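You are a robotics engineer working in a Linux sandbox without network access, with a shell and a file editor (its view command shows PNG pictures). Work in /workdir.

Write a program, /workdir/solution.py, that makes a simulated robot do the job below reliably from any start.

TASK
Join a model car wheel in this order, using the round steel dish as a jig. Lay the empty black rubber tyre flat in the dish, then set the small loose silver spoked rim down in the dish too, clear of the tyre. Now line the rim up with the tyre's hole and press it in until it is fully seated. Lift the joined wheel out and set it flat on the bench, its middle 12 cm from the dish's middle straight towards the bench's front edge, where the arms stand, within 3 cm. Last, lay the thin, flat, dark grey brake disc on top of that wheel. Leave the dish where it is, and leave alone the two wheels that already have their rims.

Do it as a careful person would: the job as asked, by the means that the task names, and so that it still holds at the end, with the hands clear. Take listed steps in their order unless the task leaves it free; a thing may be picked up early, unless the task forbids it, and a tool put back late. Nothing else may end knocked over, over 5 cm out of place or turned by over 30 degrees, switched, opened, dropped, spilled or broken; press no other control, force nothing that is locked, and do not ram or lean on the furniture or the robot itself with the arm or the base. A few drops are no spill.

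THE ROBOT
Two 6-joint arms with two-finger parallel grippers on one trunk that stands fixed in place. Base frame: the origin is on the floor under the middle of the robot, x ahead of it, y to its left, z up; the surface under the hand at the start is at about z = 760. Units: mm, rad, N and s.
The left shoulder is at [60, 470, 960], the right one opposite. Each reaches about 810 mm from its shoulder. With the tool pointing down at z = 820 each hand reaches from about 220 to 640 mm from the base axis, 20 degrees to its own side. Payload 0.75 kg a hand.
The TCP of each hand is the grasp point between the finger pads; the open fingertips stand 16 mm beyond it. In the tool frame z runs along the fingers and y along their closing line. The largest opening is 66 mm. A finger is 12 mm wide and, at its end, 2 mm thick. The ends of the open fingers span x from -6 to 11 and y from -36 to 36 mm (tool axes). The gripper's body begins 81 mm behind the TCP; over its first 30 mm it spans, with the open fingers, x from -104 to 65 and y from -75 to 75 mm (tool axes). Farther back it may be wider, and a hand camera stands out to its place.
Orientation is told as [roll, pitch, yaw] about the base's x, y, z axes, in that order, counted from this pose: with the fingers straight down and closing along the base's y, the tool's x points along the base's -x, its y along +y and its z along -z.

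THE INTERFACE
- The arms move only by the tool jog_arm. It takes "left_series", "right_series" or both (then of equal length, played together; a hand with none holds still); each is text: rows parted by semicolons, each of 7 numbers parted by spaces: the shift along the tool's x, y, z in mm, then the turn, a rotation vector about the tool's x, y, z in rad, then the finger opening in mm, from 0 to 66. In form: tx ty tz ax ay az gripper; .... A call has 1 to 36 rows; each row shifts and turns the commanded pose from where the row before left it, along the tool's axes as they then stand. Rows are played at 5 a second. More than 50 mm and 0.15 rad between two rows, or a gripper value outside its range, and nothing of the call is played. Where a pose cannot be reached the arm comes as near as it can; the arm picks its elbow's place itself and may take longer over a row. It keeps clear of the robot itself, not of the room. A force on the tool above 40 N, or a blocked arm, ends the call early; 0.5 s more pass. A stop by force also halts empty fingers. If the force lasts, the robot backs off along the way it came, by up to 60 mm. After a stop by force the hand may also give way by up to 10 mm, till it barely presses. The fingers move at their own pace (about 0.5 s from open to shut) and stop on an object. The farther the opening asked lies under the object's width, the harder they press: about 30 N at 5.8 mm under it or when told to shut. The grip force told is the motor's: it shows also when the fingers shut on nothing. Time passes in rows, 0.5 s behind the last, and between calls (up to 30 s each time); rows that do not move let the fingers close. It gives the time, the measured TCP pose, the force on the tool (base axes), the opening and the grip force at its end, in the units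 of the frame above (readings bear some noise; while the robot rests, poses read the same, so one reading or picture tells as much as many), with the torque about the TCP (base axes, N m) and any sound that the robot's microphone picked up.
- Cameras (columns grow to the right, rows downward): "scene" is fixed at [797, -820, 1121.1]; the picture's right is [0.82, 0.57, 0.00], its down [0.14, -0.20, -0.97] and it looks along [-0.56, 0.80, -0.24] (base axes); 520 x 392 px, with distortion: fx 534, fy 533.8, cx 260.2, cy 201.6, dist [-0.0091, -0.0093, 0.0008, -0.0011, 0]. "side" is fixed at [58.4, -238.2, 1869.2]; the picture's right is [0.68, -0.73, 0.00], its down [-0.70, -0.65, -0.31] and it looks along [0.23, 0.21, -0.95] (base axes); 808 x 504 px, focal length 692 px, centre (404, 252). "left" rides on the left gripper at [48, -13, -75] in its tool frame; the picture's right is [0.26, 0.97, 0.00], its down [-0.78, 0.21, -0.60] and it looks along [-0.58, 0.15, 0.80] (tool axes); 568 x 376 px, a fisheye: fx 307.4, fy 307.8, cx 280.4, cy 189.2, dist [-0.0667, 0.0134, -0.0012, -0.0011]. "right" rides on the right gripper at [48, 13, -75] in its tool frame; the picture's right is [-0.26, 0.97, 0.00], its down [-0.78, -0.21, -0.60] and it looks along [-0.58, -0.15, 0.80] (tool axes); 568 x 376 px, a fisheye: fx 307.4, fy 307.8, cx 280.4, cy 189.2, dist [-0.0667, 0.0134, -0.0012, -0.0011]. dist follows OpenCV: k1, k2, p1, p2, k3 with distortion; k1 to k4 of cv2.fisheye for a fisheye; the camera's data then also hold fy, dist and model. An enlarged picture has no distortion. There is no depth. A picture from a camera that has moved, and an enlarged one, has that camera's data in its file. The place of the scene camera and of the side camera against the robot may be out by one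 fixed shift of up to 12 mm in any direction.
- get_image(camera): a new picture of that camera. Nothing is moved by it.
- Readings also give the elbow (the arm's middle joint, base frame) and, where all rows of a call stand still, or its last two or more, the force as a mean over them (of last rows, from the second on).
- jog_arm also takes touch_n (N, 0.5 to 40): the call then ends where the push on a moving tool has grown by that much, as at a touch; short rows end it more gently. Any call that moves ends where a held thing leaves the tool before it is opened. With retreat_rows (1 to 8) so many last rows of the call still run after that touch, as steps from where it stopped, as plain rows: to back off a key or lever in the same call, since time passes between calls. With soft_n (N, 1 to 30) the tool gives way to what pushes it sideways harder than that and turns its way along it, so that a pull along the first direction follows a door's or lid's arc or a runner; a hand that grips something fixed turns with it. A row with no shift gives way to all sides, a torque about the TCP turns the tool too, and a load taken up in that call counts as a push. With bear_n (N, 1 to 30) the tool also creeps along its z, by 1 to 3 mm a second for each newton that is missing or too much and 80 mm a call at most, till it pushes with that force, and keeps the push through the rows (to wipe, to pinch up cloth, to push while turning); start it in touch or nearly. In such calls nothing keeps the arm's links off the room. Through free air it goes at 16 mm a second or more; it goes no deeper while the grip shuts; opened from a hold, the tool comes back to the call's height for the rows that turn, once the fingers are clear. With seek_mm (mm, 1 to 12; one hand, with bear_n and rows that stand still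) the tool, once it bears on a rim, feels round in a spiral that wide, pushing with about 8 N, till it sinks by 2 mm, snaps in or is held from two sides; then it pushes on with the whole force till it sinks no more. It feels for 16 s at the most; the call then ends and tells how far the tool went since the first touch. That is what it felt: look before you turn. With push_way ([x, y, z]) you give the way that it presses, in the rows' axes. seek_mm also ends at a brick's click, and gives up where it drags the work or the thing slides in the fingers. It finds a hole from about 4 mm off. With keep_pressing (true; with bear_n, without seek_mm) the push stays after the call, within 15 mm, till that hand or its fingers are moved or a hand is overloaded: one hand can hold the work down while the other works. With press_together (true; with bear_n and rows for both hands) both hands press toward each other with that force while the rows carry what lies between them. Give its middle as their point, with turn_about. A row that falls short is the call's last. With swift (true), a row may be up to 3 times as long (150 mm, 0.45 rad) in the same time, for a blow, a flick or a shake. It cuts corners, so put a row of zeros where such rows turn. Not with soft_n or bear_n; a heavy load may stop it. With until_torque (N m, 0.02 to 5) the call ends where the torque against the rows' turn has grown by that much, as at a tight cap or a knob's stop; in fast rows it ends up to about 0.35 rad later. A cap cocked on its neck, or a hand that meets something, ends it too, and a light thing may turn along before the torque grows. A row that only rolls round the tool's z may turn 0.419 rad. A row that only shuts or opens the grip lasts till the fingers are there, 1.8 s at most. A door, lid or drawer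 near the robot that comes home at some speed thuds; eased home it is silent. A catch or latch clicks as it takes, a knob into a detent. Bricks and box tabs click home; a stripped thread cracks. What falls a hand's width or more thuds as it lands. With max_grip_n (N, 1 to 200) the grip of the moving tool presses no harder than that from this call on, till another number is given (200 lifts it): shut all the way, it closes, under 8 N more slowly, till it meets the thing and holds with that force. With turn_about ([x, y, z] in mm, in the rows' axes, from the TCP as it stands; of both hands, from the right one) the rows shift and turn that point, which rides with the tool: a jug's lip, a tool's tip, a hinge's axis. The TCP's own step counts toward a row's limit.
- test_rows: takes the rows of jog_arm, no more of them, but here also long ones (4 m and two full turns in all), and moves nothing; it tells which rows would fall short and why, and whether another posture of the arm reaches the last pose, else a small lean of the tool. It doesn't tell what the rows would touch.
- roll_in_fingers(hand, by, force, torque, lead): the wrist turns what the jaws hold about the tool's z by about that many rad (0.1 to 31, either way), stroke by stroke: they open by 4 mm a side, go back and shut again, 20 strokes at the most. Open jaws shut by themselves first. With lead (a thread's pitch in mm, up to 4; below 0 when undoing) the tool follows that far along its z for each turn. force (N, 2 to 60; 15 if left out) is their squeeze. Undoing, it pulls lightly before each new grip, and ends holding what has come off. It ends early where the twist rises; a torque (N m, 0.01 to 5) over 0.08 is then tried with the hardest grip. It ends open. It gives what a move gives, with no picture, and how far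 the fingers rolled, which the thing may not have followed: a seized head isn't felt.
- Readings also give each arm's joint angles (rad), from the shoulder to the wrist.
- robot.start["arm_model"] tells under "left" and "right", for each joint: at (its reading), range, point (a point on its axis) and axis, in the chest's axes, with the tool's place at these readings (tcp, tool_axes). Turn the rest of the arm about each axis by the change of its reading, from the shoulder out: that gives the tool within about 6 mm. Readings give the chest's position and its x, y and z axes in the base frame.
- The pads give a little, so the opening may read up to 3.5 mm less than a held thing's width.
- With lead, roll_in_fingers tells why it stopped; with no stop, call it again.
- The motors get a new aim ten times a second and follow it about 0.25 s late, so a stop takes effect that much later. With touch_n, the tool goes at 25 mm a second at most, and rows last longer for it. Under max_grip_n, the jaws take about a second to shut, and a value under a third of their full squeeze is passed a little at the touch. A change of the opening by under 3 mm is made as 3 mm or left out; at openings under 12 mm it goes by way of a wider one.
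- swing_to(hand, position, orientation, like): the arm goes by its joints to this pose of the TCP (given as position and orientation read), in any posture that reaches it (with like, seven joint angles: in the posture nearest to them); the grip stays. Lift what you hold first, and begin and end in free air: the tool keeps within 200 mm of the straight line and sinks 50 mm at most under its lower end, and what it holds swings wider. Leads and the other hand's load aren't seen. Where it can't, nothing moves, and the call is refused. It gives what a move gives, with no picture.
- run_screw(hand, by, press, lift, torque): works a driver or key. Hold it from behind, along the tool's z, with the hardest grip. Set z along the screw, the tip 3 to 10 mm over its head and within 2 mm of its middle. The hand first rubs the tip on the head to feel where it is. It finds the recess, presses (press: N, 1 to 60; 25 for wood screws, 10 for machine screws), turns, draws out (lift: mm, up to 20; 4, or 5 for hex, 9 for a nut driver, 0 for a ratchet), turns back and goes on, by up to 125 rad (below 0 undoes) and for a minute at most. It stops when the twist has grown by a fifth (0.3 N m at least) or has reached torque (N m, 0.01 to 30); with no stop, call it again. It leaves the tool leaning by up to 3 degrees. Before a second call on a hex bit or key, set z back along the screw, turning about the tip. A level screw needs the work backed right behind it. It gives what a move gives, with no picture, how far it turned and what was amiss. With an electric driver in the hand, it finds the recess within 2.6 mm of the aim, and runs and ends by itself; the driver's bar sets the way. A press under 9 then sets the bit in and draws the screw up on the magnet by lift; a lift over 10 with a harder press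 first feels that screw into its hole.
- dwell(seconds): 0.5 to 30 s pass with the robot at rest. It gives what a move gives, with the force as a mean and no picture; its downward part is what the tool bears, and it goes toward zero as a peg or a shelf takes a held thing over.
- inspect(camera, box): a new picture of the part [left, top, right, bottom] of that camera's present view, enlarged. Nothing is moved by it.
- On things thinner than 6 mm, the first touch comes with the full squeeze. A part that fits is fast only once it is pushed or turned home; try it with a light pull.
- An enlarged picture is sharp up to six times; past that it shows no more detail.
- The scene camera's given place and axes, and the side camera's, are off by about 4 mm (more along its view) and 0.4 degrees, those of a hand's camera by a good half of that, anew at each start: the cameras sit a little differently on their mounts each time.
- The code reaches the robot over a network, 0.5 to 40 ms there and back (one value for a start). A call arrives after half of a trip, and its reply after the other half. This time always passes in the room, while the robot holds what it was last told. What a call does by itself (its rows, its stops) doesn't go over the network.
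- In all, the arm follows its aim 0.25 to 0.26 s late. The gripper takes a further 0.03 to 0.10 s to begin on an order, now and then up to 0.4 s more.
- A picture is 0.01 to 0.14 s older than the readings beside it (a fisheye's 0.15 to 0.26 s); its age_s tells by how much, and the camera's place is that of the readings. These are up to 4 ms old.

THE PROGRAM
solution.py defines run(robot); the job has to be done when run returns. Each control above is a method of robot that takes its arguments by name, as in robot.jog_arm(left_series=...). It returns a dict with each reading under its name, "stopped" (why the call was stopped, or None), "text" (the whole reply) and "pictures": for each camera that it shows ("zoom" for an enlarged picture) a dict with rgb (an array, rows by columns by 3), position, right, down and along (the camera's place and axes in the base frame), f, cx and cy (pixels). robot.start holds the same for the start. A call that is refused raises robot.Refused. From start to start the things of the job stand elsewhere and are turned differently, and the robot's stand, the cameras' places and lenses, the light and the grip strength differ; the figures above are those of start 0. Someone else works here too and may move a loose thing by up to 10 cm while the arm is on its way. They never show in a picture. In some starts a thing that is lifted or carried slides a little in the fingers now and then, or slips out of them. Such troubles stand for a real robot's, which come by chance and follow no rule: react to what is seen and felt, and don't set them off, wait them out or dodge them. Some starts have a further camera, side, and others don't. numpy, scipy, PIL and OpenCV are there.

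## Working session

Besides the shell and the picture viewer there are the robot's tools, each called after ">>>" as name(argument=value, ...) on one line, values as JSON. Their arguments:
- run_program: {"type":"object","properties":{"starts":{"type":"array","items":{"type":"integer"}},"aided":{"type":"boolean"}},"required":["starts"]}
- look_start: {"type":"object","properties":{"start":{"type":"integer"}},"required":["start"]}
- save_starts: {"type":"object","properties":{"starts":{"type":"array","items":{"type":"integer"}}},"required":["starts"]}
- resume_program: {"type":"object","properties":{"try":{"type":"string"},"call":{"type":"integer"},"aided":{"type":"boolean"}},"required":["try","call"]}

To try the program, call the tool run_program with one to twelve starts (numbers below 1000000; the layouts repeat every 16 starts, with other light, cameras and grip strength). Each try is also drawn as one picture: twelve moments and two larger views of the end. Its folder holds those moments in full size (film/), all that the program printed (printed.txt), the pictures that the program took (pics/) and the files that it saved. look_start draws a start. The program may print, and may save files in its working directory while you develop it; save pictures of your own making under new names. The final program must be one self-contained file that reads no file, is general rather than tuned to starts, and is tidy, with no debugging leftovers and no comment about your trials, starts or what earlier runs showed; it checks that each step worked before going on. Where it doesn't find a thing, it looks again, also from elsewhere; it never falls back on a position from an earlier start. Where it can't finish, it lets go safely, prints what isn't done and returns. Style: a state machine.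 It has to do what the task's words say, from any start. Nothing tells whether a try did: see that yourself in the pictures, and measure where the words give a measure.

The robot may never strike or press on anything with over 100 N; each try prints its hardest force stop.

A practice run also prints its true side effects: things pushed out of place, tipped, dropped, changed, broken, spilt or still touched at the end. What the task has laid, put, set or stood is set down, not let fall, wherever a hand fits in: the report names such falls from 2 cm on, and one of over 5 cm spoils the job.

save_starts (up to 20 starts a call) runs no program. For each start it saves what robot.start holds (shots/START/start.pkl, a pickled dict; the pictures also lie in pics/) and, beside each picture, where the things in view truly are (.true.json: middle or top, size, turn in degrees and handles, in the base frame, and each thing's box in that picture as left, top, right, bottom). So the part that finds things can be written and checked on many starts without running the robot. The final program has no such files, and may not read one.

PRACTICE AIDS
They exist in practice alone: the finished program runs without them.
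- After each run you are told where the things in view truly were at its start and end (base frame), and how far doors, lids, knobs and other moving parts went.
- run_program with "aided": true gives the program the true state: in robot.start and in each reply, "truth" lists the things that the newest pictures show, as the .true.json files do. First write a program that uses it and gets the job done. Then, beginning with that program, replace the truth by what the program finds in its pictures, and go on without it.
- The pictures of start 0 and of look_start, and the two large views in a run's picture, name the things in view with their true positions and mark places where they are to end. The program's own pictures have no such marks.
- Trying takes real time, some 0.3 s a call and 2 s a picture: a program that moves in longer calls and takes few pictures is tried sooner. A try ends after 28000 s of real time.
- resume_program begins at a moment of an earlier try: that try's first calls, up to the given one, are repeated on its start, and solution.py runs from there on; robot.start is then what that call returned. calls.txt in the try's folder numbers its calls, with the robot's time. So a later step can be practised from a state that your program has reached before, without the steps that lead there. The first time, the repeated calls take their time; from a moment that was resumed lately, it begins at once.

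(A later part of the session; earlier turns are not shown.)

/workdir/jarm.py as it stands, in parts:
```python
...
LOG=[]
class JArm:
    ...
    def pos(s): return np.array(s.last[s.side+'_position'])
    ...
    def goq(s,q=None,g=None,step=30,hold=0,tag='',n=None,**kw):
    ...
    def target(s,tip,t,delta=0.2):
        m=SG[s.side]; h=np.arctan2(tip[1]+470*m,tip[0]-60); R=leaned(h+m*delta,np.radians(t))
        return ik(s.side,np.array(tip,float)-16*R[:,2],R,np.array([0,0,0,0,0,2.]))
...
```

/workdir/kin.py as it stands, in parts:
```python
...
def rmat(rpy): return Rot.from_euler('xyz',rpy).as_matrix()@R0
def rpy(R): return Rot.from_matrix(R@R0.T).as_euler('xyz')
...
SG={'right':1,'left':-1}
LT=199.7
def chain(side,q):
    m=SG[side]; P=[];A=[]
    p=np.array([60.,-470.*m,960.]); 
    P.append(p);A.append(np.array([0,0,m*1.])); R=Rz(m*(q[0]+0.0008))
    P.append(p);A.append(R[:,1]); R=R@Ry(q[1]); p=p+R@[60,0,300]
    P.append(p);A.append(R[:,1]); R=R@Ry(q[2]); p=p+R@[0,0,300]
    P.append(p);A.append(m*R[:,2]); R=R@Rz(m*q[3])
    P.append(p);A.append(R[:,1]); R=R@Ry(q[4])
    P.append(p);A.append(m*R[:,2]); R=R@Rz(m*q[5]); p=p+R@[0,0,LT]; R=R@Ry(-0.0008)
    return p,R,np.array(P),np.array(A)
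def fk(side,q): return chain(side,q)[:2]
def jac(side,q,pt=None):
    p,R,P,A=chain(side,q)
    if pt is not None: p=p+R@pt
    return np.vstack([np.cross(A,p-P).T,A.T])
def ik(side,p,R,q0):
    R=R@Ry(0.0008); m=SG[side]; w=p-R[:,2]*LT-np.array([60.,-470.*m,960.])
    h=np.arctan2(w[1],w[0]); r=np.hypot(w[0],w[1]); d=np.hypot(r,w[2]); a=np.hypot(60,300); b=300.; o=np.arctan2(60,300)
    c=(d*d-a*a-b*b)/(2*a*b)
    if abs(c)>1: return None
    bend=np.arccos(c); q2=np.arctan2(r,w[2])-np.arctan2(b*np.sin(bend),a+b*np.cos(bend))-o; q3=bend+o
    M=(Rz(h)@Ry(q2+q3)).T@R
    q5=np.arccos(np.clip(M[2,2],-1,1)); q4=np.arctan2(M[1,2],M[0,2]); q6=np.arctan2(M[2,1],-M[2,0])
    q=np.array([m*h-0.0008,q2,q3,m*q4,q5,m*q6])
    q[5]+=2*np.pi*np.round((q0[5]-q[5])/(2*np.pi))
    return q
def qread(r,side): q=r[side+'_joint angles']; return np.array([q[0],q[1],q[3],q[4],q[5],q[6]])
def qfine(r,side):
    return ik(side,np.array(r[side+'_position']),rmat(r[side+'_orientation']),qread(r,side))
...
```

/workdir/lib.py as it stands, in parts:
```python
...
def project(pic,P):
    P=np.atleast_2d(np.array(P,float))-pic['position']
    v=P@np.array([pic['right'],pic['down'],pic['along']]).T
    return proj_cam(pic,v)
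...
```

>>> run_program(starts=[0,1], aided=true)

```text
start 0: the program ran to its end; ended at 212 s after 198 calls; force stops 0; side effects: none; picture: runs/003_start0/film.png
truly, at the start (base frame, mm): front model tyre middle [421.0, 143.0, 765.0], turned 175.0 degrees; steel parts dish middle [478.0, -18.0, 768.0], turned -90.0 degrees; front silver model wheel middle [390.0, 100.0, 764.0], turned -90.0 degrees; bench front strip top [315.0, 50.0, 760.0], turned -90.0 degrees; grey brake disc middle [325.0, -181.0, 762.0], turned 89.0 degrees; steel tweezers middle [456.0, -250.0, 764.0], turned -90.0 degrees; tweezers leaf middle [451.0, -250.0, 763.0], turned to -0.0 degrees (shut 0.0, open 4.0); red cabin tub middle [506.0, 102.0, 771.0], turned -70.0 degrees; black chassis pan middle [667.0, -105.0, 770.0], turned -90.0 degrees; small clear bag middle [630.0, 38.0, 763.0]; red headlamp cover pair middle [658.0, 25.0, 761.0], turned -99.0 degrees; instruction sheet middle [704.0, -237.0, 760.0], its own corners [[576.0, -146.0, 760.0], [575.0, -328.0, 760.0], [832.0, -329.0, 760.0], [833.0, -147.0, 760.0]], 100% lying open; kit box lid middle [595.0, -432.0, 780.0], turned 0.0 degrees; model engine middle [718.0, -107.0, 774.0], turned -90.0 degrees; toothpick middle [687.0, 30.0, 766.0], turned -171.0 degrees; red dashboard middle [693.0, 16.0, 769.0], turned -169.0 degrees
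truly, at the end (base frame, mm): front model tyre middle [421.0, 143.0, 765.0], turned 175.0 degrees; steel parts dish middle [478.0, -18.0, 768.0], turned -90.0 degrees; front silver model wheel middle [390.0, 100.0, 764.0], turned -90.0 degrees; bench front strip top [315.0, 50.0, 760.0], turned -90.0 degrees; grey brake disc middle [325.0, -181.0, 762.0], turned 89.0 degrees; steel tweezers middle [456.0, -250.0, 764.0], turned -90.0 degrees; tweezers leaf middle [451.0, -250.0, 763.0], turned to -0.0 degrees (shut 0.0, open 4.0); grey sanding stick middle [465.0, 450.0, 762.0], turned -86.0 degrees; red cabin tub middle [506.0, 102.0, 771.0], turned -70.0 degrees; black chassis pan middle [667.0, -105.0, 770.0], turned -90.0 degrees; small clear bag middle [630.0, 38.0, 763.0]; red headlamp cover pair middle [658.0, 25.0, 761.0], turned -99.0 degrees; toothpick middle [687.0, 30.0, 766.0], turned -171.0 degrees; toothpick middle [693.0, 12.0, 761.0], turned -106.0 degrees; red dashboard middle [693.0, 16.0, 769.0], turned -169.0 degrees; model engine middle [718.0, -107.0, 774.0], turned -90.0 degrees
truly, parts that move: tweezers leaf turns from 0 (shut) to 4 (open) degrees: -0 at the start, -0 to -0 on the way, -0 at the end
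time: 9.3
left_position: [327.2, 330.0, 892.3]
left_orientation: [0.012, 0.166, 2.461]
left_force: [10.3, -5.8, -3.4]
left_mean force: [9.76, -5.86, -2.89]
left_ft_torque: [0.22, 0.26, -0.11]
left_grip_width: 66.1
left_finger_force: 0.0
left_joint angles: [0.45, -0.11, 0.0, 2.306, 0.07, 0.787, 2.864]
left_elbow: [84.2, 458.0, 1265.0]
right_position: [466.3, -37.1, 867.5]
right_orientation: [0.004, 0.38, -2.119]
right_force: [-13.7, -15.9, 1.9]
right_mean force: [-14.31, -15.63, 0.91]
right_ft_torque: [-0.3, 0.34, 0.08]
right_grip_width: 66.1
right_finger_force: 0.1
right_joint angles: [0.789, 0.695, 0.0, 1.215, 0.108, 0.862, 2.854]
right_elbow: [227.0, -301.0, 1152.0]
right joints allow a turn about the tool's z of: [0.175, -5.934]
chest position: [0.0, 0.2, 960.0]
chest axes: [[1.0, 0.0, 0.0], [0.0, 1.0, 0.0], [0.0, 0.0, 1.0]]

start 1: the program ran to its end; ended at 216 s after 198 calls; force stops 0; side effects: none; picture: runs/003_start1/film.png
truly, at the start (base frame, mm): front model tyre middle [284.0, 70.0, 765.0], turned -80.0 degrees; steel parts dish middle [490.0, -72.0, 768.0], turned -90.0 degrees; front silver model wheel middle [390.0, 100.0, 764.0], turned -90.0 degrees; bench front strip top [315.0, 50.0, 760.0], turned -90.0 degrees; grey brake disc middle [436.0, -157.0, 762.0], turned 32.0 degrees; red cabin tub middle [506.0, 102.0, 771.0], turned -70.0 degrees; tweezers leaf middle [451.0, -250.0, 763.0], turned to -0.0 degrees (shut 0.0, open 4.0); steel tweezers middle [456.0, -250.0, 764.0], turned -90.0 degrees; small clear bag middle [630.0, 38.0, 763.0]; red car seat middle [625.0, 251.0, 771.0], turned -150.0 degrees; left-hand red intake duct middle [647.0, 215.0, 765.0], turned -52.0 degrees; red headlamp cover pair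 middle [658.0, 25.0, 761.0], turned -99.0 degrees; toothpick middle [687.0, 30.0, 766.0], turned -171.0 degrees; toothpick middle [698.0, 86.0, 761.0], turned -100.0 degrees; red dashboard middle [693.0, 16.0, 769.0], turned -169.0 degrees; right-hand red intake duct middle [691.0, 251.0, 766.0], turned -64.0 degrees
truly, at the end (base frame, mm): front model tyre middle [284.0, 70.0, 765.0], turned -80.0 degrees; steel parts dish middle [490.0, -72.0, 768.0], turned -90.0 degrees; front silver model wheel middle [390.0, 100.0, 764.0], turned -90.0 degrees; bench front strip top [315.0, 50.0, 760.0], turned -90.0 degrees; grey brake disc middle [436.0, -157.0, 762.0], turned 32.0 degrees; steel tweezers middle [456.0, -250.0, 764.0], turned -90.0 degrees; tweezers leaf middle [451.0, -250.0, 763.0], turned to -0.0 degrees (shut 0.0, open 4.0); grey sanding stick middle [465.0, 450.0, 762.0], turned -86.0 degrees; red cabin tub middle [506.0, 102.0, 771.0], turned -70.0 degrees; black chassis pan middle [667.0, -105.0, 770.0], turned -90.0 degrees; small clear bag middle [630.0, 38.0, 763.0]; red headlamp cover pair middle [658.0, 25.0, 761.0], turned -99.0 degrees; toothpick middle [687.0, 30.0, 766.0], turned -171.0 degrees; toothpick middle [693.0, 12.0, 761.0], turned -106.0 degrees; red dashboard middle [693.0, 16.0, 769.0], turned -169.0 degrees; model engine middle [718.0, -107.0, 774.0], turned -90.0 degrees
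truly, parts that move: tweezers leaf turns from 0 (shut) to 4 (open) degrees: -0 at the start, -0 to -0 on the way, -0 at the end
time: 9.3
left_position: [327.5, 330.7, 893.6]
left_orientation: [0.005, 0.167, 2.456]
left_force: [10.3, -6.2, -2.3]
left_mean force: [9.87, -5.6, -1.79]
left_ft_torque: [0.18, 0.23, -0.11]
left_grip_width: 66.0
left_finger_force: 0.1
left_joint angles: [0.452, -0.113, 0.0, 2.306, 0.061, 0.787, 2.866]
left_elbow: [82.1, 459.1, 1265.0]
right_position: [466.6, -37.2, 867.7]
right_orientation: [0.005, 0.382, -2.117]
right_force: [-10.6, -10.5, 2.6]
right_mean force: [-13.36, -14.26, 1.04]
right_ft_torque: [-0.3, 0.18, 0.07]
right_grip_width: 66.0
right_finger_force: 0.1
right_joint angles: [0.789, 0.695, 0.0, 1.215, 0.108, 0.86, 2.85]
right_elbow: [228.2, -301.1, 1152.1]
right joints allow a turn about the tool's z of: [0.175, -5.934]
chest position: [-0.0, 0.1, 960.0]
chest axes: [[1.0, 0.0, 0.0], [0.0, 1.0, 0.0], [0.0, 0.0, 1.0]]
```

```bash
cd /workdir; sed -i 's/R=Rz(m\*(q\[0\]+0.0008))/R=Rz(m*(q[0]-0.0008))/; s/q=np.array(\[m\*h-0.0008,/q=np.array([m*h+0.0008,/' kin.py; python3 -c "
from kin import *
import pickle
for s in range(2):
  d=pickle.load(open(f'shots/{s}/start.pkl','rb'))
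  for side in SG:
    a=d['arm_model'][side]; q=np.delete(a['at'],2)
    p,R=fk(side,q)
    print(np.round(p-np.array(a['tcp'])-[0,0,960],2),np.round(p-d[side+'_position'],2),np.round(Rot.from_matrix(R@np.array(a['tool_axes'])).as_rotvec(),4),np.round(qfine(d,side)-q,4))
"; python3 -c "import matplotlib; print(matplotlib.__version__)"; ls runs/003_start0
python3 - <<'EOF'
import pickle,numpy as np
from kin import *
np.set_printoptions(linewidth=200,suppress=True,precision=1)
L=pickle.load(open('runs/003_start0/log.pkl','rb'))
q0=L[1]['qc']
for e in L[1:146]:
    r=e['r']; q=qread(r,'right'); J=jac('right',q)
    tau=J[:3].T@np.array(r['right_force'])/1000+J[3:].T@np.array(r['right_ft_torque'])
    j=int(e['tag'][-1]) if e['tag'].startswith('stair') else 0
    print(e['tag'][-1],'%.0f'%((e['qc']-q0)[j]*1000),' '.join('%.0f'%x for x in (q-q0)*1000),'|',' '.join('%.2f'%x for x in tau))
EOF
```

```text
[ 0.48  0.02 -0.07] [ 0.58  0.22 -0.27] [ 0.     -0.      0.0001] [ 0.0006 -0.0019  0.002  -0.0001  0.0003 -0.0002]
[ 0.53 -0.11 -0.04] [ 0.43 -0.11 -0.14] [ 0.     -0.      0.0001] [ 0.0007 -0.001   0.0009 -0.0001  0.0004 -0.0006]
[ 0.45  0.   -0.01] [0.75 0.   0.09] [-0.     -0.0001 -0.0001] [ 0.0016 -0.0016  0.0024 -0.0007 -0.0005  0.002 ]
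[ 0.51 -0.01 -0.18] [ 0.71  0.09 -0.28] [-0.0002 -0.     -0.    ] [ 0.0008 -0.0023  0.0028  0.0009 -0.0012  0.0003]
calls.txt
film
film.png
log.pkl
pics
printed.txt
solution.py
o 0 -0 -7 6 -6 4 1 | -0.47 1.28 5.75 -0.31 4.20 -0.03
0 5 5 -7 6 -6 1 6 | -0.35 0.65 3.50 -0.13 2.71 0.02
0 10 7 -2 -5 -1 8 1 | 0.01 1.55 6.38 -0.32 4.11 -0.06
0 15 14 -2 -5 -1 8 4 | -0.38 0.86 3.77 -0.24 2.56 -0.03
0 20 21 -2 -5 -6 4 4 | -0.74 -1.43 -1.01 -0.06 -0.06 0.05
0 25 21 -2 -6 -1 4 -1 | -0.00 0.89 4.08 -0.23 2.56 -0.03
0 30 28 -2 -6 -1 4 1 | -0.60 -0.08 1.36 -0.16 0.98 -0.01
0 35 35 -0 -6 -4 6 1 | -0.09 0.58 2.80 -0.01 1.73 0.06
0 40 40 -0 -6 -8 6 6 | 0.29 1.54 4.87 -0.02 2.95 0.02
0 35 40 -0 -6 -8 6 6 | 0.63 1.96 4.73 0.02 2.74 0.05
0 30 33 -0 -6 -6 6 1 | 0.29 -0.49 0.87 -0.06 0.75 -0.05
0 25 28 -0 -8 -2 6 -1 | 0.79 -0.74 1.07 0.10 0.94 -0.04
0 20 23 -0 -8 1 8 -5 | 0.98 -0.78 0.68 0.12 0.85 -0.08
0 15 17 -0 -8 -2 8 -3 | 0.12 0.65 2.34 -0.00 1.35 0.01
0 10 12 -0 -8 1 8 -3 | 0.83 0.13 1.63 0.05 1.12 -0.06
0 5 9 -0 -8 -4 8 1 | 0.25 1.03 3.13 0.03 1.81 0.05
0 0 3 -0 -8 -2 8 1 | 0.41 -0.27 1.41 -0.02 1.04 -0.03
0 -5 -2 1 -8 1 8 -3 | 0.17 -0.23 1.74 -0.08 1.26 -0.02
0 -10 -5 1 1 -2 -5 -3 | -0.19 -2.56 -4.11 0.19 -2.06 0.03
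0 -15 -12 1 1 1 -3 -3 | 0.33 0.99 2.24 -0.10 1.13 -0.06
0 0 -0 1 1 -4 4 4 | -0.58 2.07 5.04 -0.27 2.88 0.03
1 6 -0 1 1 -4 1 4 | -0.51 -2.68 -2.93 0.02 -1.08 0.02
1 12 -0 3 2 -8 -5 6 | -0.15 0.03 2.91 -0.07 1.98 0.03
1 18 2 5 2 -8 -5 6 | -0.38 -3.08 -2.28 0.05 -0.44 0.02
1 24 2 14 2 -1 -5 4 | 0.63 -0.41 1.73 0.01 1.26 -0.05
1 30 2 19 2 -1 -5 4 | 0.01 -1.69 -0.04 0.13 0.62 0.08
1 36 2 26 2 -1 -5 4 | 0.23 -2.05 -0.58 0.21 0.47 0.08
1 42 2 31 4 -2 -5 4 | -0.16 -2.31 -1.13 0.10 0.17 0.07
1 48 2 35 4 -2 -6 4 | 0.47 -2.10 -0.53 0.26 0.46 0.06
1 54 2 42 4 -2 -6 4 | 0.37 -1.70 -0.19 0.21 0.57 0.04
1 60 2 48 4 -4 -6 4 | -0.05 -2.43 -1.06 0.17 0.21 0.06
1 66 2 52 6 -4 -10 4 | 0.05 -3.74 -3.57 0.26 -1.22 0.09
1 72 2 62 6 -6 -6 4 | -0.07 0.10 2.92 -0.06 1.99 0.02
1 66 2 62 6 -1 -6 2 | 0.92 0.62 2.77 0.07 1.68 -0.02
1 60 2 62 6 -6 -3 2 | -0.14 0.66 1.22 0.02 0.80 0.05
1 54 2 62 6 -6 -3 2 | -0.03 0.17 -1.26 -0.06 -0.87 -0.05
1 48 2 62 6 -6 1 2 | -0.12 1.51 0.31 -0.09 -0.13 -0.01
1 42 2 62 6 -6 1 2 | -0.22 3.98 4.80 -0.17 2.05 0.04
1 36 2 62 4 -6 1 2 | -0.15 3.20 1.74 -0.05 0.27 0.04
1 30 2 61 4 -1 -1 -1 | -0.13 2.13 -2.42 0.13 -2.34 0.04
1 24 2 59 4 -2 -3 -1 | -0.27 3.99 1.41 -0.11 -0.52 0.02
1 18 -0 48 4 3 -1 -5 | -0.02 1.41 -2.77 0.00 -2.50 -0.04
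1 12 -0 45 4 3 -1 -5 | -0.46 2.30 -1.20 0.03 -1.60 0.08
1 6 -0 40 4 1 1 -5 | 0.56 3.21 0.69 0.17 -0.67 0.03
1 0 -0 35 2 -1 2 -5 | 0.12 4.13 1.55 0.03 -0.36 0.06
1 -6 -0 28 2 1 2 -3 | 0.06 2.21 -1.59 0.04 -1.85 -0.03
1 -12 -0 22 2 -4 2 -3 | -0.16 2.48 -0.85 0.05 -1.51 0.04
1 -18 -0 14 2 1 -1 -3 | -0.48 -0.17 -5.22 0.16 -3.67 0.07
1 -24 -0 8 2 -1 -1 -3 | 0.25 2.34 -1.09 0.12 -1.86 0.00
1 -30 -0 1 2 -2 1 -3 | -0.45 1.18 -2.92 0.03 -2.44 0.03
1 0 -0 1 4 1 1 -5 | 0.79 -1.20 -0.98 0.16 -0.14 -0.03
2 6 -0 1 7 -2 -5 -5 | 0.18 -0.35 0.17 0.11 0.02 0.05
2 12 -0 1 13 -2 -5 -5 | -0.62 -2.82 -4.39 0.06 -2.14 0.00
2 18 -0 1 20 1 -6 -5 | -0.47 -1.70 -2.66 0.05 -1.43 0.03
2 24 -0 1 30 -1 -12 -3 | 0.16 -1.04 -1.35 0.03 -0.71 -0.04
2 30 -0 1 34 -2 -12 -5 | -0.42 -2.03 -4.14 0.12 -2.43 0.04
2 36 -0 1 37 -2 -3 -1 | -0.25 -1.36 -1.97 -0.05 -0.99 -0.02
2 42 -0 1 41 -2 -3 -3 | -0.36 -2.18 -3.88 0.10 -2.05 0.02
2 48 -0 1 49 1 -6 -3 | 0.28 -1.90 -3.30 0.19 -1.74 0.00
2 54 -0 1 58 -2 -8 -3 | -0.76 -1.89 -3.60 -0.10 -1.89 -0.01
2 60 -0 1 62 -2 -8 -3 | -0.67 -2.33 -4.11 0.02 -2.13 0.00
2 66 -0 1 69 1 -8 -5 | -0.33 -0.85 -1.04 0.01 -0.59 0.04
2 72 -0 1 72 -2 -6 -1 | -0.42 -1.74 -3.46 -0.05 -1.87 -0.02
2 66 -0 1 72 -2 -3 -1 | 0.06 -0.56 -1.08 0.13 -0.49 0.04
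2 60 -0 1 72 -4 -3 1 | 0.35 1.56 3.30 -0.13 2.12 -0.06
2 54 -0 1 67 -4 -3 1 | 0.60 3.51 5.95 -0.16 3.07 -0.06
2 48 -0 1 60 -4 -1 1 | 0.08 3.75 6.16 -0.31 3.14 -0.03
2 42 -0 1 53 -4 1 1 | 0.24 2.82 5.19 -0.25 2.78 -0.06
2 36 -0 1 46 -2 1 -1 | 0.19 2.34 4.03 -0.20 2.18 -0.06
2 30 -0 1 44 -1 -1 -1 | 0.56 2.55 4.74 -0.13 2.74 -0.04
2 24 -0 1 41 -1 -1 -1 | 0.49 2.42 5.01 -0.09 3.12 -0.00
2 18 -0 1 35 -1 -1 -1 | 0.88 2.35 4.95 0.00 3.13 -0.02
2 12 -0 1 25 -1 -1 -1 | 0.33 3.10 5.82 -0.16 3.17 -0.01
2 6 -0 1 18 -1 1 -1 | 0.65 3.41 6.11 -0.15 3.26 -0.04
2 0 -0 1 13 1 2 -1 | 0.40 3.44 6.11 -0.20 3.33 -0.03
2 -6 -0 1 7 1 -3 -1 | 0.16 0.11 -0.58 0.03 -0.21 0.01
2 -12 -0 1 4 1 -3 -1 | 0.98 3.61 5.79 0.02 2.96 0.00
2 -18 -0 1 1 1 -3 -1 | 0.55 2.59 4.41 -0.08 2.76 -0.04
2 -24 -0 1 -12 1 1 -1 | 0.25 3.29 5.81 -0.16 3.11 -0.03
2 -30 -0 1 -12 1 -3 -1 | 0.23 1.44 2.01 -0.06 1.32 -0.02
2 0 -0 1 2 -1 -3 -1 | -0.22 -1.84 -4.00 0.09 -2.37 -0.01
3 12 -0 1 7 13 -3 -6 | 0.09 -1.89 -3.99 0.07 -2.16 -0.06
3 24 -0 1 7 22 -5 -3 | -0.38 -2.26 -4.64 0.00 -2.51 -0.06
3 36 -0 1 9 33 -6 -3 | -0.82 -2.11 -4.63 -0.14 -2.55 -0.11
3 48 -0 1 9 41 -6 1 | -0.58 -2.07 -3.97 -0.04 -2.05 -0.07
3 60 -0 1 9 55 -6 -3 | 0.28 -1.00 -2.47 0.16 -1.43 0.00
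3 72 -0 1 9 71 -6 -6 | -0.04 -0.97 -2.61 0.04 -1.57 -0.04
3 84 -0 1 11 80 -6 -3 | -0.14 -1.34 -2.71 0.03 -1.43 -0.07
3 96 -0 1 11 90 -6 -1 | 0.08 0.39 0.53 -0.13 0.24 -0.04
3 84 -0 1 11 83 -6 -1 | 0.53 1.11 1.53 0.11 0.57 0.06
3 72 -0 1 11 74 -6 -1 | -0.59 0.79 1.31 -0.19 0.55 0.01
3 60 -0 1 9 59 -3 1 | 0.10 1.46 2.97 0.01 1.50 0.10
3 48 -0 1 9 45 -3 2 | -0.08 -0.96 -1.98 0.06 -0.89 -0.00
3 36 -0 1 9 43 -3 -1 | -0.10 0.57 0.88 0.01 0.29 0.03
3 24 -0 1 9 26 -6 -3 | -0.73 -2.03 -4.01 0.11 -2.13 0.07
3 12 -0 1 9 10 -5 2 | -0.40 1.37 2.04 -0.12 0.84 0.04
3 0 -0 1 9 8 -5 -3 | -0.04 1.29 2.21 0.06 1.00 0.13
3 -12 -0 1 9 -9 -5 1 | 0.26 0.58 1.19 0.08 0.45 0.01
3 -24 -0 1 9 -25 -1 1 | -0.31 1.70 2.73 -0.01 1.26 0.10
3 -36 -0 1 9 -37 -3 -1 | -0.31 -1.08 -1.43 0.08 -0.46 0.07
3 0 -0 1 9 -4 -5 -1 | 0.08 -1.71 -3.99 0.08 -2.18 -0.03
4 8 -0 1 9 1 2 -1 | 0.75 0.72 0.50 0.04 -0.06 -0.06
4 16 -0 1 9 -4 11 2 | -0.57 1.27 1.70 -0.17 0.59 0.00
4 24 -0 1 9 -1 18 2 | -0.49 0.31 0.08 -0.22 -0.30 -0.06
4 32 -0 1 9 -6 23 4 | -0.99 0.63 0.83 -0.21 0.17 0.03
4 40 -0 1 9 1 30 -5 | 0.41 0.05 0.43 0.04 0.06 0.02
4 48 -0 -0 9 -2 34 -3 | -0.28 -1.68 -3.56 0.14 -2.39 0.03
4 56 -0 -0 9 1 51 -3 | 0.08 1.52 2.62 -0.22 1.24 -0.08
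4 64 -0 1 9 -2 62 -1 | -0.14 2.02 4.06 -0.15 2.17 0.04
4 56 -0 1 9 -1 60 -1 | 0.36 0.25 1.03 -0.02 0.95 -0.03
4 48 -0 -0 9 -1 48 -1 | -0.03 -0.74 -1.72 -0.03 -0.82 -0.04
4 40 -0 -0 9 -1 48 -1 | 0.09 0.11 0.94 -0.07 0.95 -0.01
4 32 -0 -0 9 -1 37 -3 | -0.09 -0.19 -0.12 -0.08 0.21 -0.03
4 24 -0 -0 9 1 23 -5 | -0.03 -1.29 -2.38 -0.00 -1.10 -0.05
4 16 -0 -0 9 1 22 -5 | 0.41 0.76 1.61 -0.03 1.25 -0.05
4 8 -0 -0 9 3 9 -5 | 0.17 -0.88 -1.79 0.03 -0.80 -0.05
4 0 -0 -0 9 5 9 -8 | 0.32 -0.34 0.35 -0.00 0.65 -0.05
4 -8 -0 -0 9 -6 -1 4 | -0.10 0.38 1.69 -0.14 1.43 -0.02
4 -16 -0 -0 9 -6 -15 4 | 0.25 -0.16 -0.66 0.03 -0.18 -0.03
4 -24 -0 -0 7 -6 -17 4 | 0.45 0.81 2.25 -0.06 1.66 -0.06
4 0 -0 -0 9 -2 -15 4 | -0.01 -1.35 -3.46 0.01 -2.41 -0.06
5 12 -0 -0 9 -1 -12 9 | -0.47 -0.35 -1.13 -0.10 -1.01 -0.02
5 24 -0 -0 9 -1 -10 18 | 0.31 -0.24 -0.88 0.06 -0.82 -0.04
5 36 -0 -0 9 -4 -5 37 | -0.27 1.27 1.87 -0.09 0.76 0.01
5 48 -0 -0 9 -4 -5 44 | 0.13 -0.06 -0.12 -0.01 -0.04 -0.05
5 60 -0 -0 9 -4 -5 53 | -0.19 -0.32 -0.22 -0.05 -0.03 -0.01
5 72 -0 -0 9 -4 -5 65 | -0.35 -0.13 -0.29 -0.08 -0.17 0.00
5 84 -0 -0 9 -4 -5 77 | -0.52 -0.17 -0.39 -0.08 -0.24 0.01
5 96 -0 -0 9 -4 -5 90 | 0.05 -0.18 -0.15 0.05 -0.04 0.01
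5 84 -0 -0 9 3 -5 79 | 0.48 0.61 1.18 0.00 0.55 -0.03
5 72 -0 -0 9 1 -3 72 | 0.77 1.20 2.00 0.16 0.88 0.06
5 60 -0 -0 9 -1 -3 65 | -0.88 1.25 2.45 -0.18 1.16 0.10
5 48 -0 1 7 -1 1 48 | -0.18 1.96 3.51 -0.26 1.76 -0.02
5 36 -0 -0 7 -2 -3 43 | 0.09 -0.91 -1.91 0.27 -0.88 0.13
5 24 -0 1 7 -2 -1 25 | 0.59 1.66 3.26 -0.10 1.67 -0.09
5 12 -0 1 7 -4 -1 22 | 0.09 1.44 2.58 0.05 1.23 0.09
5 0 -0 1 7 -4 2 4 | 0.76 1.54 3.26 -0.02 1.69 -0.05
5 -12 -0 1 7 -1 -3 -13 | -0.67 -1.65 -3.55 0.10 -1.89 0.11
5 -24 -0 1 7 -2 -1 -17 | -0.41 1.65 2.80 -0.11 1.30 0.08
5 -36 -0 1 7 -2 1 -34 | 0.50 1.47 3.11 -0.04 1.62 -0.00
5 0 -0 1 7 -2 1 -8 | 0.34 -0.91 -1.90 0.05 -0.94 -0.11
p 0 -0 1 7 -2 1 -3 | 0.42 -0.24 -0.38 0.13 -0.21 -0.01
p 0 -0 1 7 -2 1 -3 | -0.25 -0.20 -0.05 -0.07 0.03 -0.00
p 0 -0 1 7 -2 1 -3 | 0.17 -0.02 -0.20 0.03 -0.14 -0.02
p 0 -0 1 7 -2 1 -3 | -0.48 0.33 0.19 -0.12 0.01 -0.01Traceback (most recent call last):
  File "<string>", line 1, in <module>
    import matplotlib; print(matplotlib.__version__)
    ^^^^^^^^^^^^^^^^^
ModuleNotFoundError: No module named 'matplotlib'
```

```bash
cd /workdir; python3 - <<'EOF'
import pickle,numpy as np
from kin import *
from scipy.optimize import least_squares
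np.set_printoptions(linewidth=200,suppress=True,precision=4)
D=[]
for s in range(16):
    d=pickle.load(open(f'shots/{s}/start.pkl','rb'))
    for side in SG:
        a=d['arm_model'][side]; D.append((side,np.delete(a['at'],2),np.array(d[side+'_position']),rmat(d[side+'_orientation'])))
for s in (0,1):
  L=pickle.load(open(f'runs/003_start{s}/log.pkl','rb'))
  for e in L:
    if e['tag'] in('rand','park'):
        for side in SG if e['tag']=='park' else ['right']:
            r=e['r']; D.append((side,qread(r,side),np.array(r[side+'_position']),rmat(r[side+'_orientation'])))
def res(x):
    o=[]
    for side,q,p,R in D:
        pp,RR=fk(side,q+np.r_[x[:5],0]); pp=pp+RR@x[5:8]+x[8:11]*[1,SG[side],1]; RR=RR@Rot.from_rotvec(x[11:14]*[SG[side],1,SG[side]]).as_matrix()
        o.append(np.r_[pp-p,300*Rot.from_matrix(RR@R.T).as_rotvec()])
    return np.r_[np.concatenate(o),x[:5]*300,x[5:11]*.3,x[11:]*100]
x=least_squares(res,np.zeros(14)).x; print(x); r=res(x)[:-14].reshape(-1,6); print(r[:32].std(0),r[32:].std(0))
np.set_printoptions(linewidth=200,suppress=True,precision=1)
L=pickle.load(open(f'runs/003_start0/log.pkl','rb'))
for e in L[2:30]:
    r=e['r']; print(r['right_position'],r['right_joint angles'],r['right_force'],r['right_ft_torque'])
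for s in (0,1):
  L=pickle.load(open(f'runs/003_start{s}/log.pkl','rb'))
  X=[];Y=[]
  for a,e in zip(L[:-1],L[1:]):
    if e['tag']=='rand':
        q=qread(e['r'],'right'); dq=e['qc']-qread(a['r'],'right')
        X.append(np.r_[dq,q]);Y.append((q-e['qc'])*1000)
  X=np.array(X);Y=np.array(Y)
  for j in range(6):
    m=np.abs(X[:,j])>0.05
    q=X[m,6:]; gv=[np.ones(m.sum()),np.sin(q[:,1]+.2),np.sin(q[:,1]+q[:,2]),np.sin(q[:,1]+q[:,2]+q[:,4])]
    A=np.c_[np.sign(X[m,j]),np.array([gv[k] for k in {1:[1,2,3],2:[2,3],4:[0,3]}.get(j,[0])]).T]
    c=np.linalg.lstsq(A,Y[m,j],rcond=None)[0]; print(s,j,m.sum(),c,'sd %.1f'%(Y[m,j]-A@c).std())
EOF
```

```text
[ 0.0002 -0.0015  0.0015  0.0001 -0.0001 -0.0796 -0.0055  0.094  -0.216   0.1712 -0.0466  0.      0.      0.0002]
[0.1322 0.1015 0.1283 0.1531 0.1843 0.2061] [0.3002 0.3122 0.3532 0.3056 0.3469 0.2905]
[464.6, -34.9, 867.7] [0.794, 0.695, 0.0, 1.215, 0.108, 0.859, 2.859] [-8.2, -9.8, 1.7] [-0.27, 0.4, 0.06]
[464.0, -32.9, 867.7] [0.796, 0.7, 0.0, 1.204, 0.113, 0.866, 2.854] [-16.8, -18.1, 0.5] [0.24, -0.37, -0.01]
[461.4, -30.0, 867.7] [0.803, 0.7, 0.0, 1.204, 0.113, 0.866, 2.857] [-9.2, -11.1, 0.7] [0.04, -0.03, 0.03]
[459.4, -27.6, 867.9] [0.81, 0.7, 0.0, 1.204, 0.108, 0.862, 2.857] [1.9, 0.2, 2.9] [-0.26, 0.36, 0.02]
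[458.3, -26.4, 867.9] [0.81, 0.7, 0.0, 1.203, 0.113, 0.862, 2.852] [-11.0, -12.1, 0.3] [0.24, -0.38, -0.05]
[455.5, -23.6, 867.9] [0.817, 0.7, 0.0, 1.203, 0.113, 0.862, 2.854] [-3.5, -5.5, 0.9] [0.13, -0.05, 0.02]
[452.7, -21.9, 867.7] [0.824, 0.702, 0.0, 1.203, 0.11, 0.864, 2.854] [-7.5, -8.6, 0.2] [0.32, -0.19, -0.07]
[450.6, -20.1, 867.9] [0.829, 0.702, 0.0, 1.203, 0.106, 0.864, 2.859] [-12.3, -13.3, -0.5] [0.37, -0.26, -0.04]
[450.6, -20.1, 867.9] [0.829, 0.702, 0.0, 1.203, 0.106, 0.864, 2.859] [-11.6, -11.5, -1.4] [0.28, -0.28, -0.09]
[453.5, -22.2, 867.7] [0.822, 0.702, 0.0, 1.203, 0.108, 0.864, 2.854] [-3.9, -3.7, 1.4] [0.04, -0.18, 0.0]
[455.7, -24.1, 867.8] [0.817, 0.702, 0.0, 1.201, 0.112, 0.864, 2.852] [-5.7, -4.4, 1.9] [0.14, -0.23, -0.01]
[457.5, -25.9, 867.9] [0.812, 0.702, 0.0, 1.201, 0.115, 0.866, 2.848] [-4.4, -2.6, 2.2] [-0.11, -0.01, 0.06]
[460.0, -28.0, 867.5] [0.806, 0.702, 0.0, 1.201, 0.112, 0.866, 2.85] [-6.4, -6.7, -0.3] [0.32, -0.23, -0.02]
[462.4, -30.2, 867.6] [0.801, 0.702, 0.0, 1.201, 0.115, 0.866, 2.85] [-5.8, -4.3, 0.6] [0.06, -0.19, 0.01]
[464.0, -31.9, 867.6] [0.798, 0.702, 0.0, 1.201, 0.11, 0.866, 2.854] [-8.4, -8.3, -0.6] [0.34, -0.26, -0.07]
[466.3, -34.1, 867.7] [0.792, 0.702, 0.0, 1.201, 0.112, 0.866, 2.854] [-5.5, -4.8, 1.2] [0.09, -0.23, -0.03]
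[468.3, -35.8, 867.6] [0.787, 0.703, 0.0, 1.201, 0.115, 0.866, 2.85] [-6.2, -6.1, 1.3] [0.13, -0.24, -0.03]
[470.1, -37.9, 865.2] [0.784, 0.703, 0.0, 1.21, 0.112, 0.853, 2.85] [8.5, 8.4, 3.0] [-0.19, 0.33, 0.04]
[472.6, -40.8, 865.0] [0.777, 0.703, 0.0, 1.21, 0.115, 0.855, 2.85] [-5.9, -5.3, -1.1] [0.22, -0.37, -0.02]
[467.2, -37.1, 864.5] [0.789, 0.703, 0.0, 1.21, 0.11, 0.862, 2.857] [-11.3, -13.3, -1.4] [0.34, -0.28, -0.06]
[467.6, -36.6, 864.7] [0.789, 0.703, 0.0, 1.21, 0.11, 0.859, 2.857] [5.2, 4.2, 4.2] [-0.3, 0.35, 0.03]
[467.4, -36.2, 863.1] [0.789, 0.705, 0.0, 1.211, 0.106, 0.853, 2.859] [-9.0, -9.8, 1.5] [0.29, -0.23, -0.05]
[466.9, -36.5, 861.7] [0.791, 0.707, 0.0, 1.211, 0.106, 0.853, 2.859] [2.4, 1.5, 5.5] [-0.28, 0.38, 0.05]
[465.7, -35.9, 856.3] [0.791, 0.716, 0.0, 1.211, 0.113, 0.853, 2.857] [-7.1, -6.0, 1.7] [0.19, -0.32, -0.02]
[465.0, -36.4, 853.4] [0.791, 0.721, 0.0, 1.211, 0.113, 0.853, 2.857] [-2.7, -2.8, 3.8] [-0.04, 0.18, -0.03]
[464.7, -37.1, 849.8] [0.791, 0.728, 0.0, 1.211, 0.113, 0.853, 2.857] [-1.7, -1.2, 4.5] [-0.21, 0.34, -0.02]
[464.5, -37.5, 846.2] [0.791, 0.733, 0.0, 1.213, 0.112, 0.853, 2.857] [0.1, -0.3, 4.7] [-0.27, 0.38, 0.0]
[464.2, -38.2, 843.5] [0.791, 0.737, 0.0, 1.213, 0.112, 0.852, 2.857] [-2.3, -1.3, 4.5] [-0.12, 0.26, 0.0]
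0 0 46 [-1.9 -1.5] sd 2.0
0 1 36 [-19.   14.3  -9.9   9. ] sd 3.2
0 2 45 [-10.2  11.1  -6.7] sd 5.1
0 3 15 [-2.1  2.8] sd 4.5
0 4 41 [-5.1 -2.7  9.8] sd 4.8
0 5 11 [-2.  -2.1] sd 3.2
1 0 46 [-1.8 -2.1] sd 2.3
1 1 36 [-20.9  21.7 -11.1   9.9] sd 4.5
1 2 45 [ -9.6   9.6 -17.7] sd 7.5
1 3 14 [-2.3  1.6] sd 3.3
1 4 40 [-4.5  1.7  4.9] sd 5.3
1 5 9 [-1.2 -4.8] sd 3.4
```

```bash
cd /workdir; sed -i 's/R=Rz(m\*(q\[0\]-0.0008))/R=Rz(m*q[0])/; s/q=np.array(\[m\*h+0.0008,/q=np.array([m*h,/; s/; R=R@Ry(-0.0008)//; s/R=R@Ry(0.0008); //; s/^LT=199.7/LT=199.8/' kin.py; python3 - <<'EOF'
import pickle,numpy as np
from kin import *
np.set_printoptions(linewidth=200,suppress=True,precision=1)
Ls=[pickle.load(open(f'runs/003_start{s}/log.pkl','rb')) for s in (0,1)]
for k in list(range(2,24))+list(range(53,70))+list(range(122,146)):
    o=[]
    for L in Ls:
        e=L[k]; r=e['r']; p,R=fk('right',e['qc']); Rm=rmat(r['right_orientation'])
        o+= [np.array(r['right_position'])-p, 1000*Rot.from_matrix(R.T@Rm).as_rotvec()]
    print(e['tag'][-1],*o, np.round(rpy(R)*1000))
EOF
```

```text
0 [-0.5 -1.5  3. ] [-3.9 -0.8  2.1] [ 0.6 -2.3  2.7] [-4.1 -2.8  0.3] [    0.   385. -2117.]
0 [ 1.1 -1.5  3. ] [-1.2 -0.8  3. ] [ 1.1 -2.4  2.8] [ 1.5 -0.8  1.2] [    0.   385. -2112.]
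0 [ 0.7 -0.7  3. ] [ 0.  -0.8  4.9] [ 0.7 -2.   2.8] [ 0.8 -0.8  3. ] [    0.   385. -2107.]
0 [ 0.9 -0.3  3.2] [-4.5  1.2  1.2] [ 0.  -1.3  2.6] [-2.4 -2.8 -1.6] [    0.   385. -2102.]
0 [ 2.1 -1.   3.2] [-2.5  2.2  1.2] [ 0.3 -1.1  2.7] [-2.5 -0.8  1.2] [    0.   385. -2097.]
0 [ 1.5 -0.2  3.2] [-0.9  2.2  2.1] [ 1.3 -2.1  2.8] [-0.5 -0.8  1.2] [    0.   385. -2092.]
0 [ 0.9 -0.5  3. ] [-3.4 -0.8 -1.6] [ 2.4 -1.   3.1] [-2.1  6.2  0.3] [    0.   385. -2087.]
0 [ 1.1 -0.6  3.2] [-4.9 -0.8  2.1] [ 1.5 -1.3  2.7] [-2.5  3.2  1.2] [    0.   385. -2082.]
0 [-1.2  1.3  3.2] [-3.  -0.8 -2.5] [-1.3  0.7  2.5] [ 0.3  2.2 -8.1] [    0.   385. -2087.]
0 [-0.5  1.2  3. ] [-2.2 -0.8 -4.4] [-2.1  0.4  1.9] [ 0.9 -2.8 -7.2] [    0.   385. -2092.]
0 [-0.5  1.3  3.1] [-0.6  1.2 -3.4] [-1.8  1.7  2.4] [ 0.7  3.2 -9. ] [    0.   385. -2097.]
0 [-1.   1.4  3.2] [ 2.1  1.2 -5.3] [-2.   0.8  2. ] [ 2.6 -2.8 -9. ] [    0.   385. -2102.]
0 [-0.7  1.3  2.8] [-0.2 -0.8 -4.4] [-1.7  1.7  2.1] [-0.7  3.2 -8.1] [    0.   385. -2107.]
0 [-0.5  1.2  2.9] [ 1.   1.2 -2.5] [-1.6  0.8  1.7] [ 0.1 -0.8 -5.3] [    0.   385. -2112.]
0 [-1.1  1.5  2.9] [-0.2 -0.8 -4.4] [-1.8  0.4  1.6] [ 3.8 -0.8 -4.4] [    0.   385. -2117.]
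0 [-0.9  1.3  3. ] [ 1.  -0.8 -2.5] [-1.8  0.1  1.5] [ 1.8 -2.8 -4.4] [    0.   385. -2122.]
0 [-1.1  1.6  2.9] [ 3.8 -0.8 -4.4] [-1.8  0.4  1.3] [-0.5 -4.8 -6.2] [    0.   385. -2127.]
0 [-1.5  1.6  0.5] [-1.1  1.2 -7.1] [-2.1  0.6  1.2] [ 1.8 -2.8 -4.4] [    0.   385. -2132.]
0 [-1.1  0.8  0.3] [ 0.6  1.2 -1.6] [-0.7  0.6  1.8] [ 1.4  2.2 -3.4] [    0.   385. -2137.]
0 [-0.  -1.7 -0.2] [-3.6 -5.8  4. ] [ 0.1 -1.7  1.1] [ 0.4 -2.8  4. ] [    0.   385. -2122.]
1 [ 0.8 -0.8  3.5] [-4.1  3.1  1.6] [ 1.1 -0.5  5. ] [-2.9  7.1  3.5] [   -1.   379. -2122.]
1 [1.  0.  5.5] [-6.4  8.9  1.1] [ 1.2 -0.5  5.1] [-7.1  5.9  3. ] [   -3.   373. -2123.]
2 [0.6 0.2 0.4] [-1.6  2.9 -3.5] [-0.2  0.1 -4. ] [ 2.3 -5.1 -0.7] [   -3.   373. -2123.]
2 [0.  0.5 0. ] [ 0.8  2.7 -3.1] [ 0.5 -0.4 -3.9] [-2.9 -6.3 -4. ] [   -4.   367. -2123.]
2 [-0.3 -0.3 -1.3] [-1.6  3.6 -0.8] [-0.2 -0.3 -4.2] [ 2.1 -5.4 -2.6] [   -6.   361. -2124.]
2 [ 0.6  0.1 -0.5] [-2.1  4.4 -3.2] [-0.2 -0.  -4.7] [ 1.2 -2.6 -4.1] [   -7.   356. -2124.]
2 [-0.  -0.2 -0.2] [-0.8 -0.7 -2.7] [-0.9 -0.5 -4.1] [ 3.5 -9.7 -3.5] [   -9.   350. -2125.]
2 [0.6 0.2 1.1] [-2.4  3.1 -2.2] [ 0.1  0.  -2.9] [ 2.3 -4.9 -4. ] [  -10.   344. -2125.]
2 [0.  0.8 0.3] [ 1.   4.  -1.8] [-0.5 -0.2 -5.3] [ 1.6 -5.1 -3.6] [  -12.   338. -2126.]
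2 [ 0.2 -0.2 -0.6] [-3.3  0.8 -2.2] [-0.9 -0.8 -6.1] [ 2.3 -6.2 -4. ] [  -13.   332. -2126.]
2 [ 0.2  0.2 -0.2] [-3.6  3.6 -2.7] [-0.5 -0.3 -5.3] [ 2.  -3.4 -4.5] [  -14.   326. -2127.]
2 [-0.3  0.3 -0.4] [ 0.5  4.5 -1.2] [-1.1 -0.8 -6.1] [ 2.1 -6.5 -2.9] [  -16.   320. -2127.]
2 [0.3 0.3 0.4] [-2.8  3.3 -1.6] [-0.2  0.2 -4.5] [ 0.8 -2.7 -3.4] [  -17.   315. -2128.]
2 [-1.4 -1.4 -1.8] [-1.5 -6.5 -1.1] [-2.7 -2.5 -6.9] [  4.1 -16.5  -2.8] [  -16.   320. -2127.]
2 [-2.5 -2.8 -3.8] [ -0.2 -12.3  -0.5] [-3.9 -3.3 -7.4] [  8.  -24.4  -4.1] [  -14.   326. -2127.]
2 [-2.6 -3.1 -4. ] [ -1.  -13.2  -0.1] [-2.9 -2.8 -8.1] [  4.4 -16.1   1.9] [  -13.   332. -2126.]
2 [-2.5 -3.  -3.8] [ -1.  -13.   -1.6] [-3.9 -3.9 -9. ] [  6.  -24.    1.5] [  -12.   338. -2126.]
2 [-2.6 -2.9 -3.7] [  1.2 -12.9  -1.1] [ -4.5  -4.5 -10. ] [  3.9 -24.8   2.8] [  -10.   344. -2125.]
2 [-2.5 -2.5 -3.4] [  0.5 -12.7  -0.7] [ -4.6  -4.8 -10.7] [  6.2 -26.7   3.3] [   -9.   350. -2125.]
5 [ 0.1 -1.  -1.9] [-2.6  1.3 -0.6] [-1.8 -1.9 -4.1] [  2.3 -12.8  -8. ] [   -5.   385. -2135.]
5 [-0.3 -1.4 -2.1] [-3.  -0.7 -4.3] [-1.3 -1.5 -4. ] [ 2.3 -7.7 -2.3] [  -10.   385. -2148.]
5 [-1.1 -2.2 -2.6] [-3.1 -7.5  1.4] [-1.1 -1.9 -4.2] [-1.1 -9.6 -6. ] [  -15.   385. -2161.]
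5 [-1.1 -2.2 -2.6] [-1.8 -7.4 -4. ] [-1.6 -1.5 -4.2] [ 2.5 -9.4 -2.1] [  -19.   384. -2173.]
5 [-1.1 -2.2 -2.6] [-2.1 -7.2 -7.7] [-1.4 -1.9 -4.3] [-0.2 -9.2 -7.6] [  -24.   384. -2186.]
5 [-1.1 -2.2 -2.6] [-2.4 -6.9 -6.7] [-2.4 -2.  -5.5] [  2.9 -10.9  -4.7] [  -29.   384. -2199.]
5 [-1.1 -2.2 -2.6] [-2.9 -6.6 -7.5] [-2.4 -2.  -5.5] [  3.5 -11.4  -0.8] [  -34.   383. -2212.]
5 [-1.1 -2.2 -2.6] [-3.1 -6.1 -6.5] [-2.8 -3.3 -5.8] [  1.1 -18.1  -4.2] [  -39.   383. -2225.]
5 [-1.6 -1.3 -2.2] [ 2.8 -4.3  0.8] [-2.8 -2.7 -5.3] [  3.5 -17.4  -0.6] [  -34.   383. -2212.]
5 [-1.5 -1.5 -2.2] [ 2.2 -6.6  4.5] [-2.7 -2.2 -5.1] [  2.5 -15.6   3.9] [  -29.   384. -2199.]
5 [-1.5 -1.8 -2.3] [ 0.9 -6.9  7.2] [-2.5 -2.4 -5. ] [  2.2 -15.8   9.3] [  -24.   384. -2186.]
5 [-1.7 -2.2 -2.4] [ 0.3 -9.2  3.4] [-2.8 -2.9 -5. ] [  1.9 -19.2   4.6] [  -19.   384. -2173.]
5 [-0.9 -2.  -2.3] [ 0.  -7.4  6.1] [-2.4 -1.9 -4.6] [  3.9 -12.5   1.6] [  -15.   385. -2161.]
5 [-1.  -2.1 -2.4] [ 0.4 -7.6  2.3] [-2.  -1.8 -4.5] [  3.4 -10.6   2.3] [  -10.   385. -2148.]
5 [-0.9 -2.3 -2.4] [-1.7 -7.7  9.6] [-1.8 -2.2 -4.4] [  1.3 -12.7   9.7] [   -5.   385. -2135.]
5 [-1.2 -2.5 -2.4] [  0.4 -10.8   4. ] [-1.8 -2.3 -4.4] [  0.4 -12.8   4. ] [    0.   385. -2122.]
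5 [-1.  -1.7 -2.2] [ 0.4 -5.7  1.1] [-1.8 -2.3 -4.4] [  1.8 -12.7   0.2] [    5.   385. -2109.]
5 [-0.9 -2.  -2.3] [ 0.  -7.7  6.6] [-1.5 -2.5 -4.4] [  0.1 -12.7   6.6] [   10.   385. -2096.]
5 [-1.2 -2.3 -2.4] [-0.6 -9.6  2.8] [-1.6 -2.5 -4.5] [ -0.6 -12.6   2.7] [   15.   385. -2083.]
5 [-1.1 -2.1 -2.3] [-0.1 -9.8 -7.2] [-2.1 -2.6 -4.5] [  0.5 -14.8  -6.3] [    0.   385. -2122.]
p [-1.1 -2.1 -2.3] [-1.  -9.8 -2.5] [-2.  -2.6 -4.4] [  1.7 -14.8  -4.4] [    0.   385. -2122.]
p [-1.1 -2.1 -2.3] [-1.  -9.8 -2.5] [-1.9 -2.5 -4.3] [  1.7 -14.8  -4.4] [    0.   385. -2122.]
p [-1.1 -2.1 -2.3] [-1.  -9.8 -2.5] [-1.9 -2.5 -4.2] [  1.7 -14.8  -4.4] [    0.   385. -2122.]
p [-1.2 -2.1 -2.3] [-1.  -9.8 -2.5] [-1.8 -2.4 -4.1] [  1.7 -12.8  -4.4] [    0.   385. -2122.]
```

```bash
cd /workdir; cat >> jarm.py <<'EOF'
from lib import project,proj_cam
DB=np.array([2.3,20.5,9,2,4.5,3])*1e-3
class CArm(JArm):
    def __init__(s,robot,side):
        super().__init__(robot,side); s.c=np.array([0,-13,-8,0,0,0])*1e-3; s.dir=np.zeros(6)
    def move(s,q,g=None,it=2,tag='',tol=0.8,**kw):
        for i in range(it):
            q0=s.q(); e=q-q0
            mv=np.abs(e)>np.array([.8,1,3,4,4,8])*1e-3
            qc=np.where(mv,q+s.c+np.sign(e)*DB,s.qc)
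            s.goq(qc,g=g,hold=1,tag=tag,**kw)
            q1=s.q(); ok=mv&((q1-q0)*np.sign(e)>0.002)
            s.c=np.where(ok,s.c+0.6*((qc-q1-np.sign(e)*DB)-s.c),s.c)
            err=s.pos()-fk(s.side,q)[0]
            if np.linalg.norm(err)<tol: break
        print('move',tag,i,np.round(err,1),np.round(s.c*1000))
PICS=[]
def snap(A,box=None,tag=''):
    r=A.r.get_image(camera=A.side) if box is None else A.r.inspect(camera=A.side,box=[int(round(b)) for b in box])
    p=r['pictures'][A.side if box is None else 'zoom']
    PICS.append(dict(pic=p,tag=tag,side=A.side,r={k:v for k,v in A.last.items() if k not in('pictures','text')},truth=r.get('truth')))
    return p
def zoomat(A,full,P,mm,tag=''):
    u,v=project(full,P)[0]; h=max(40,mm*307/np.linalg.norm(P-full['position']))
    if not(20<u<548 and 20<v<356): return None
    return snap(A,[max(0,u-h),max(0,v-h),min(568,u+h),min(376,v+h)],tag)
def save(): pickle.dump(LOG,open('log.pkl','wb')); pickle.dump(PICS,open('pics.pkl','wb'))
EOF
cat > solution.py <<'EOF'
import sys; sys.path.insert(0,'/workdir')
from jarm import *
def run(robot):
    T={t['name']:np.array(t.get('centre',[0,0,0])) for t in robot.start['truth']}
    O=dict(tyre=T['front model tyre'],rim=T['front silver model wheel'],dish=T['steel parts dish'],disc=T['grey brake disc'])
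    L=CArm(robot,'left'); A=CArm(robot,'right')
    A.move(A.target([330,-330,900],10),tag='park',it=1)
    def look(H,P,t,names,g=40):
        H.move(H.target(P,t),g=g,tag='look')
        f=snap(H,tag='full')
        for n in names: zoomat(H,f,O[n],60 if n=='dish' else 24,tag=n)
    look(L,[380,60,950],20,['tyre','rim','dish','disc'])
    look(L,O['tyre']+[0,0,50],15,['tyre','rim'])
    look(L,O['tyre']+[0,0,18],15,['tyre','rim'])
    look(L,O['rim']+[0,0,18],15,['tyre','rim'],g=26)
    look(L,O['rim']+[0,0,18],30,['tyre','rim'],g=26)
    look(L,O['rim']+[-80,-60,30],10,['tyre','rim'])
    look(L,O['dish']+[0,0,60],28,['dish'])
    look(L,O['dish']+[0,0,22],28,['dish'])
    L.move(L.target([330,330,900],10),tag='park',it=1)
    look(A,[380,-60,950],20,['tyre','rim','dish','disc'])
    look(A,O['dish']+[0,0,60],20,['dish','tyre','rim'])
    look(A,O['dish']+[0,0,22],20,['dish','tyre','rim'])
    look(A,O['disc']+[0,0,50],3,['disc','dish'])
    look(A,O['disc']+[0,0,18],3,['disc'],g=24)
    look(A,O['disc']+[-70,60,25],3,['disc'],g=24)
    save()
EOF
```

```text
(no output)
```

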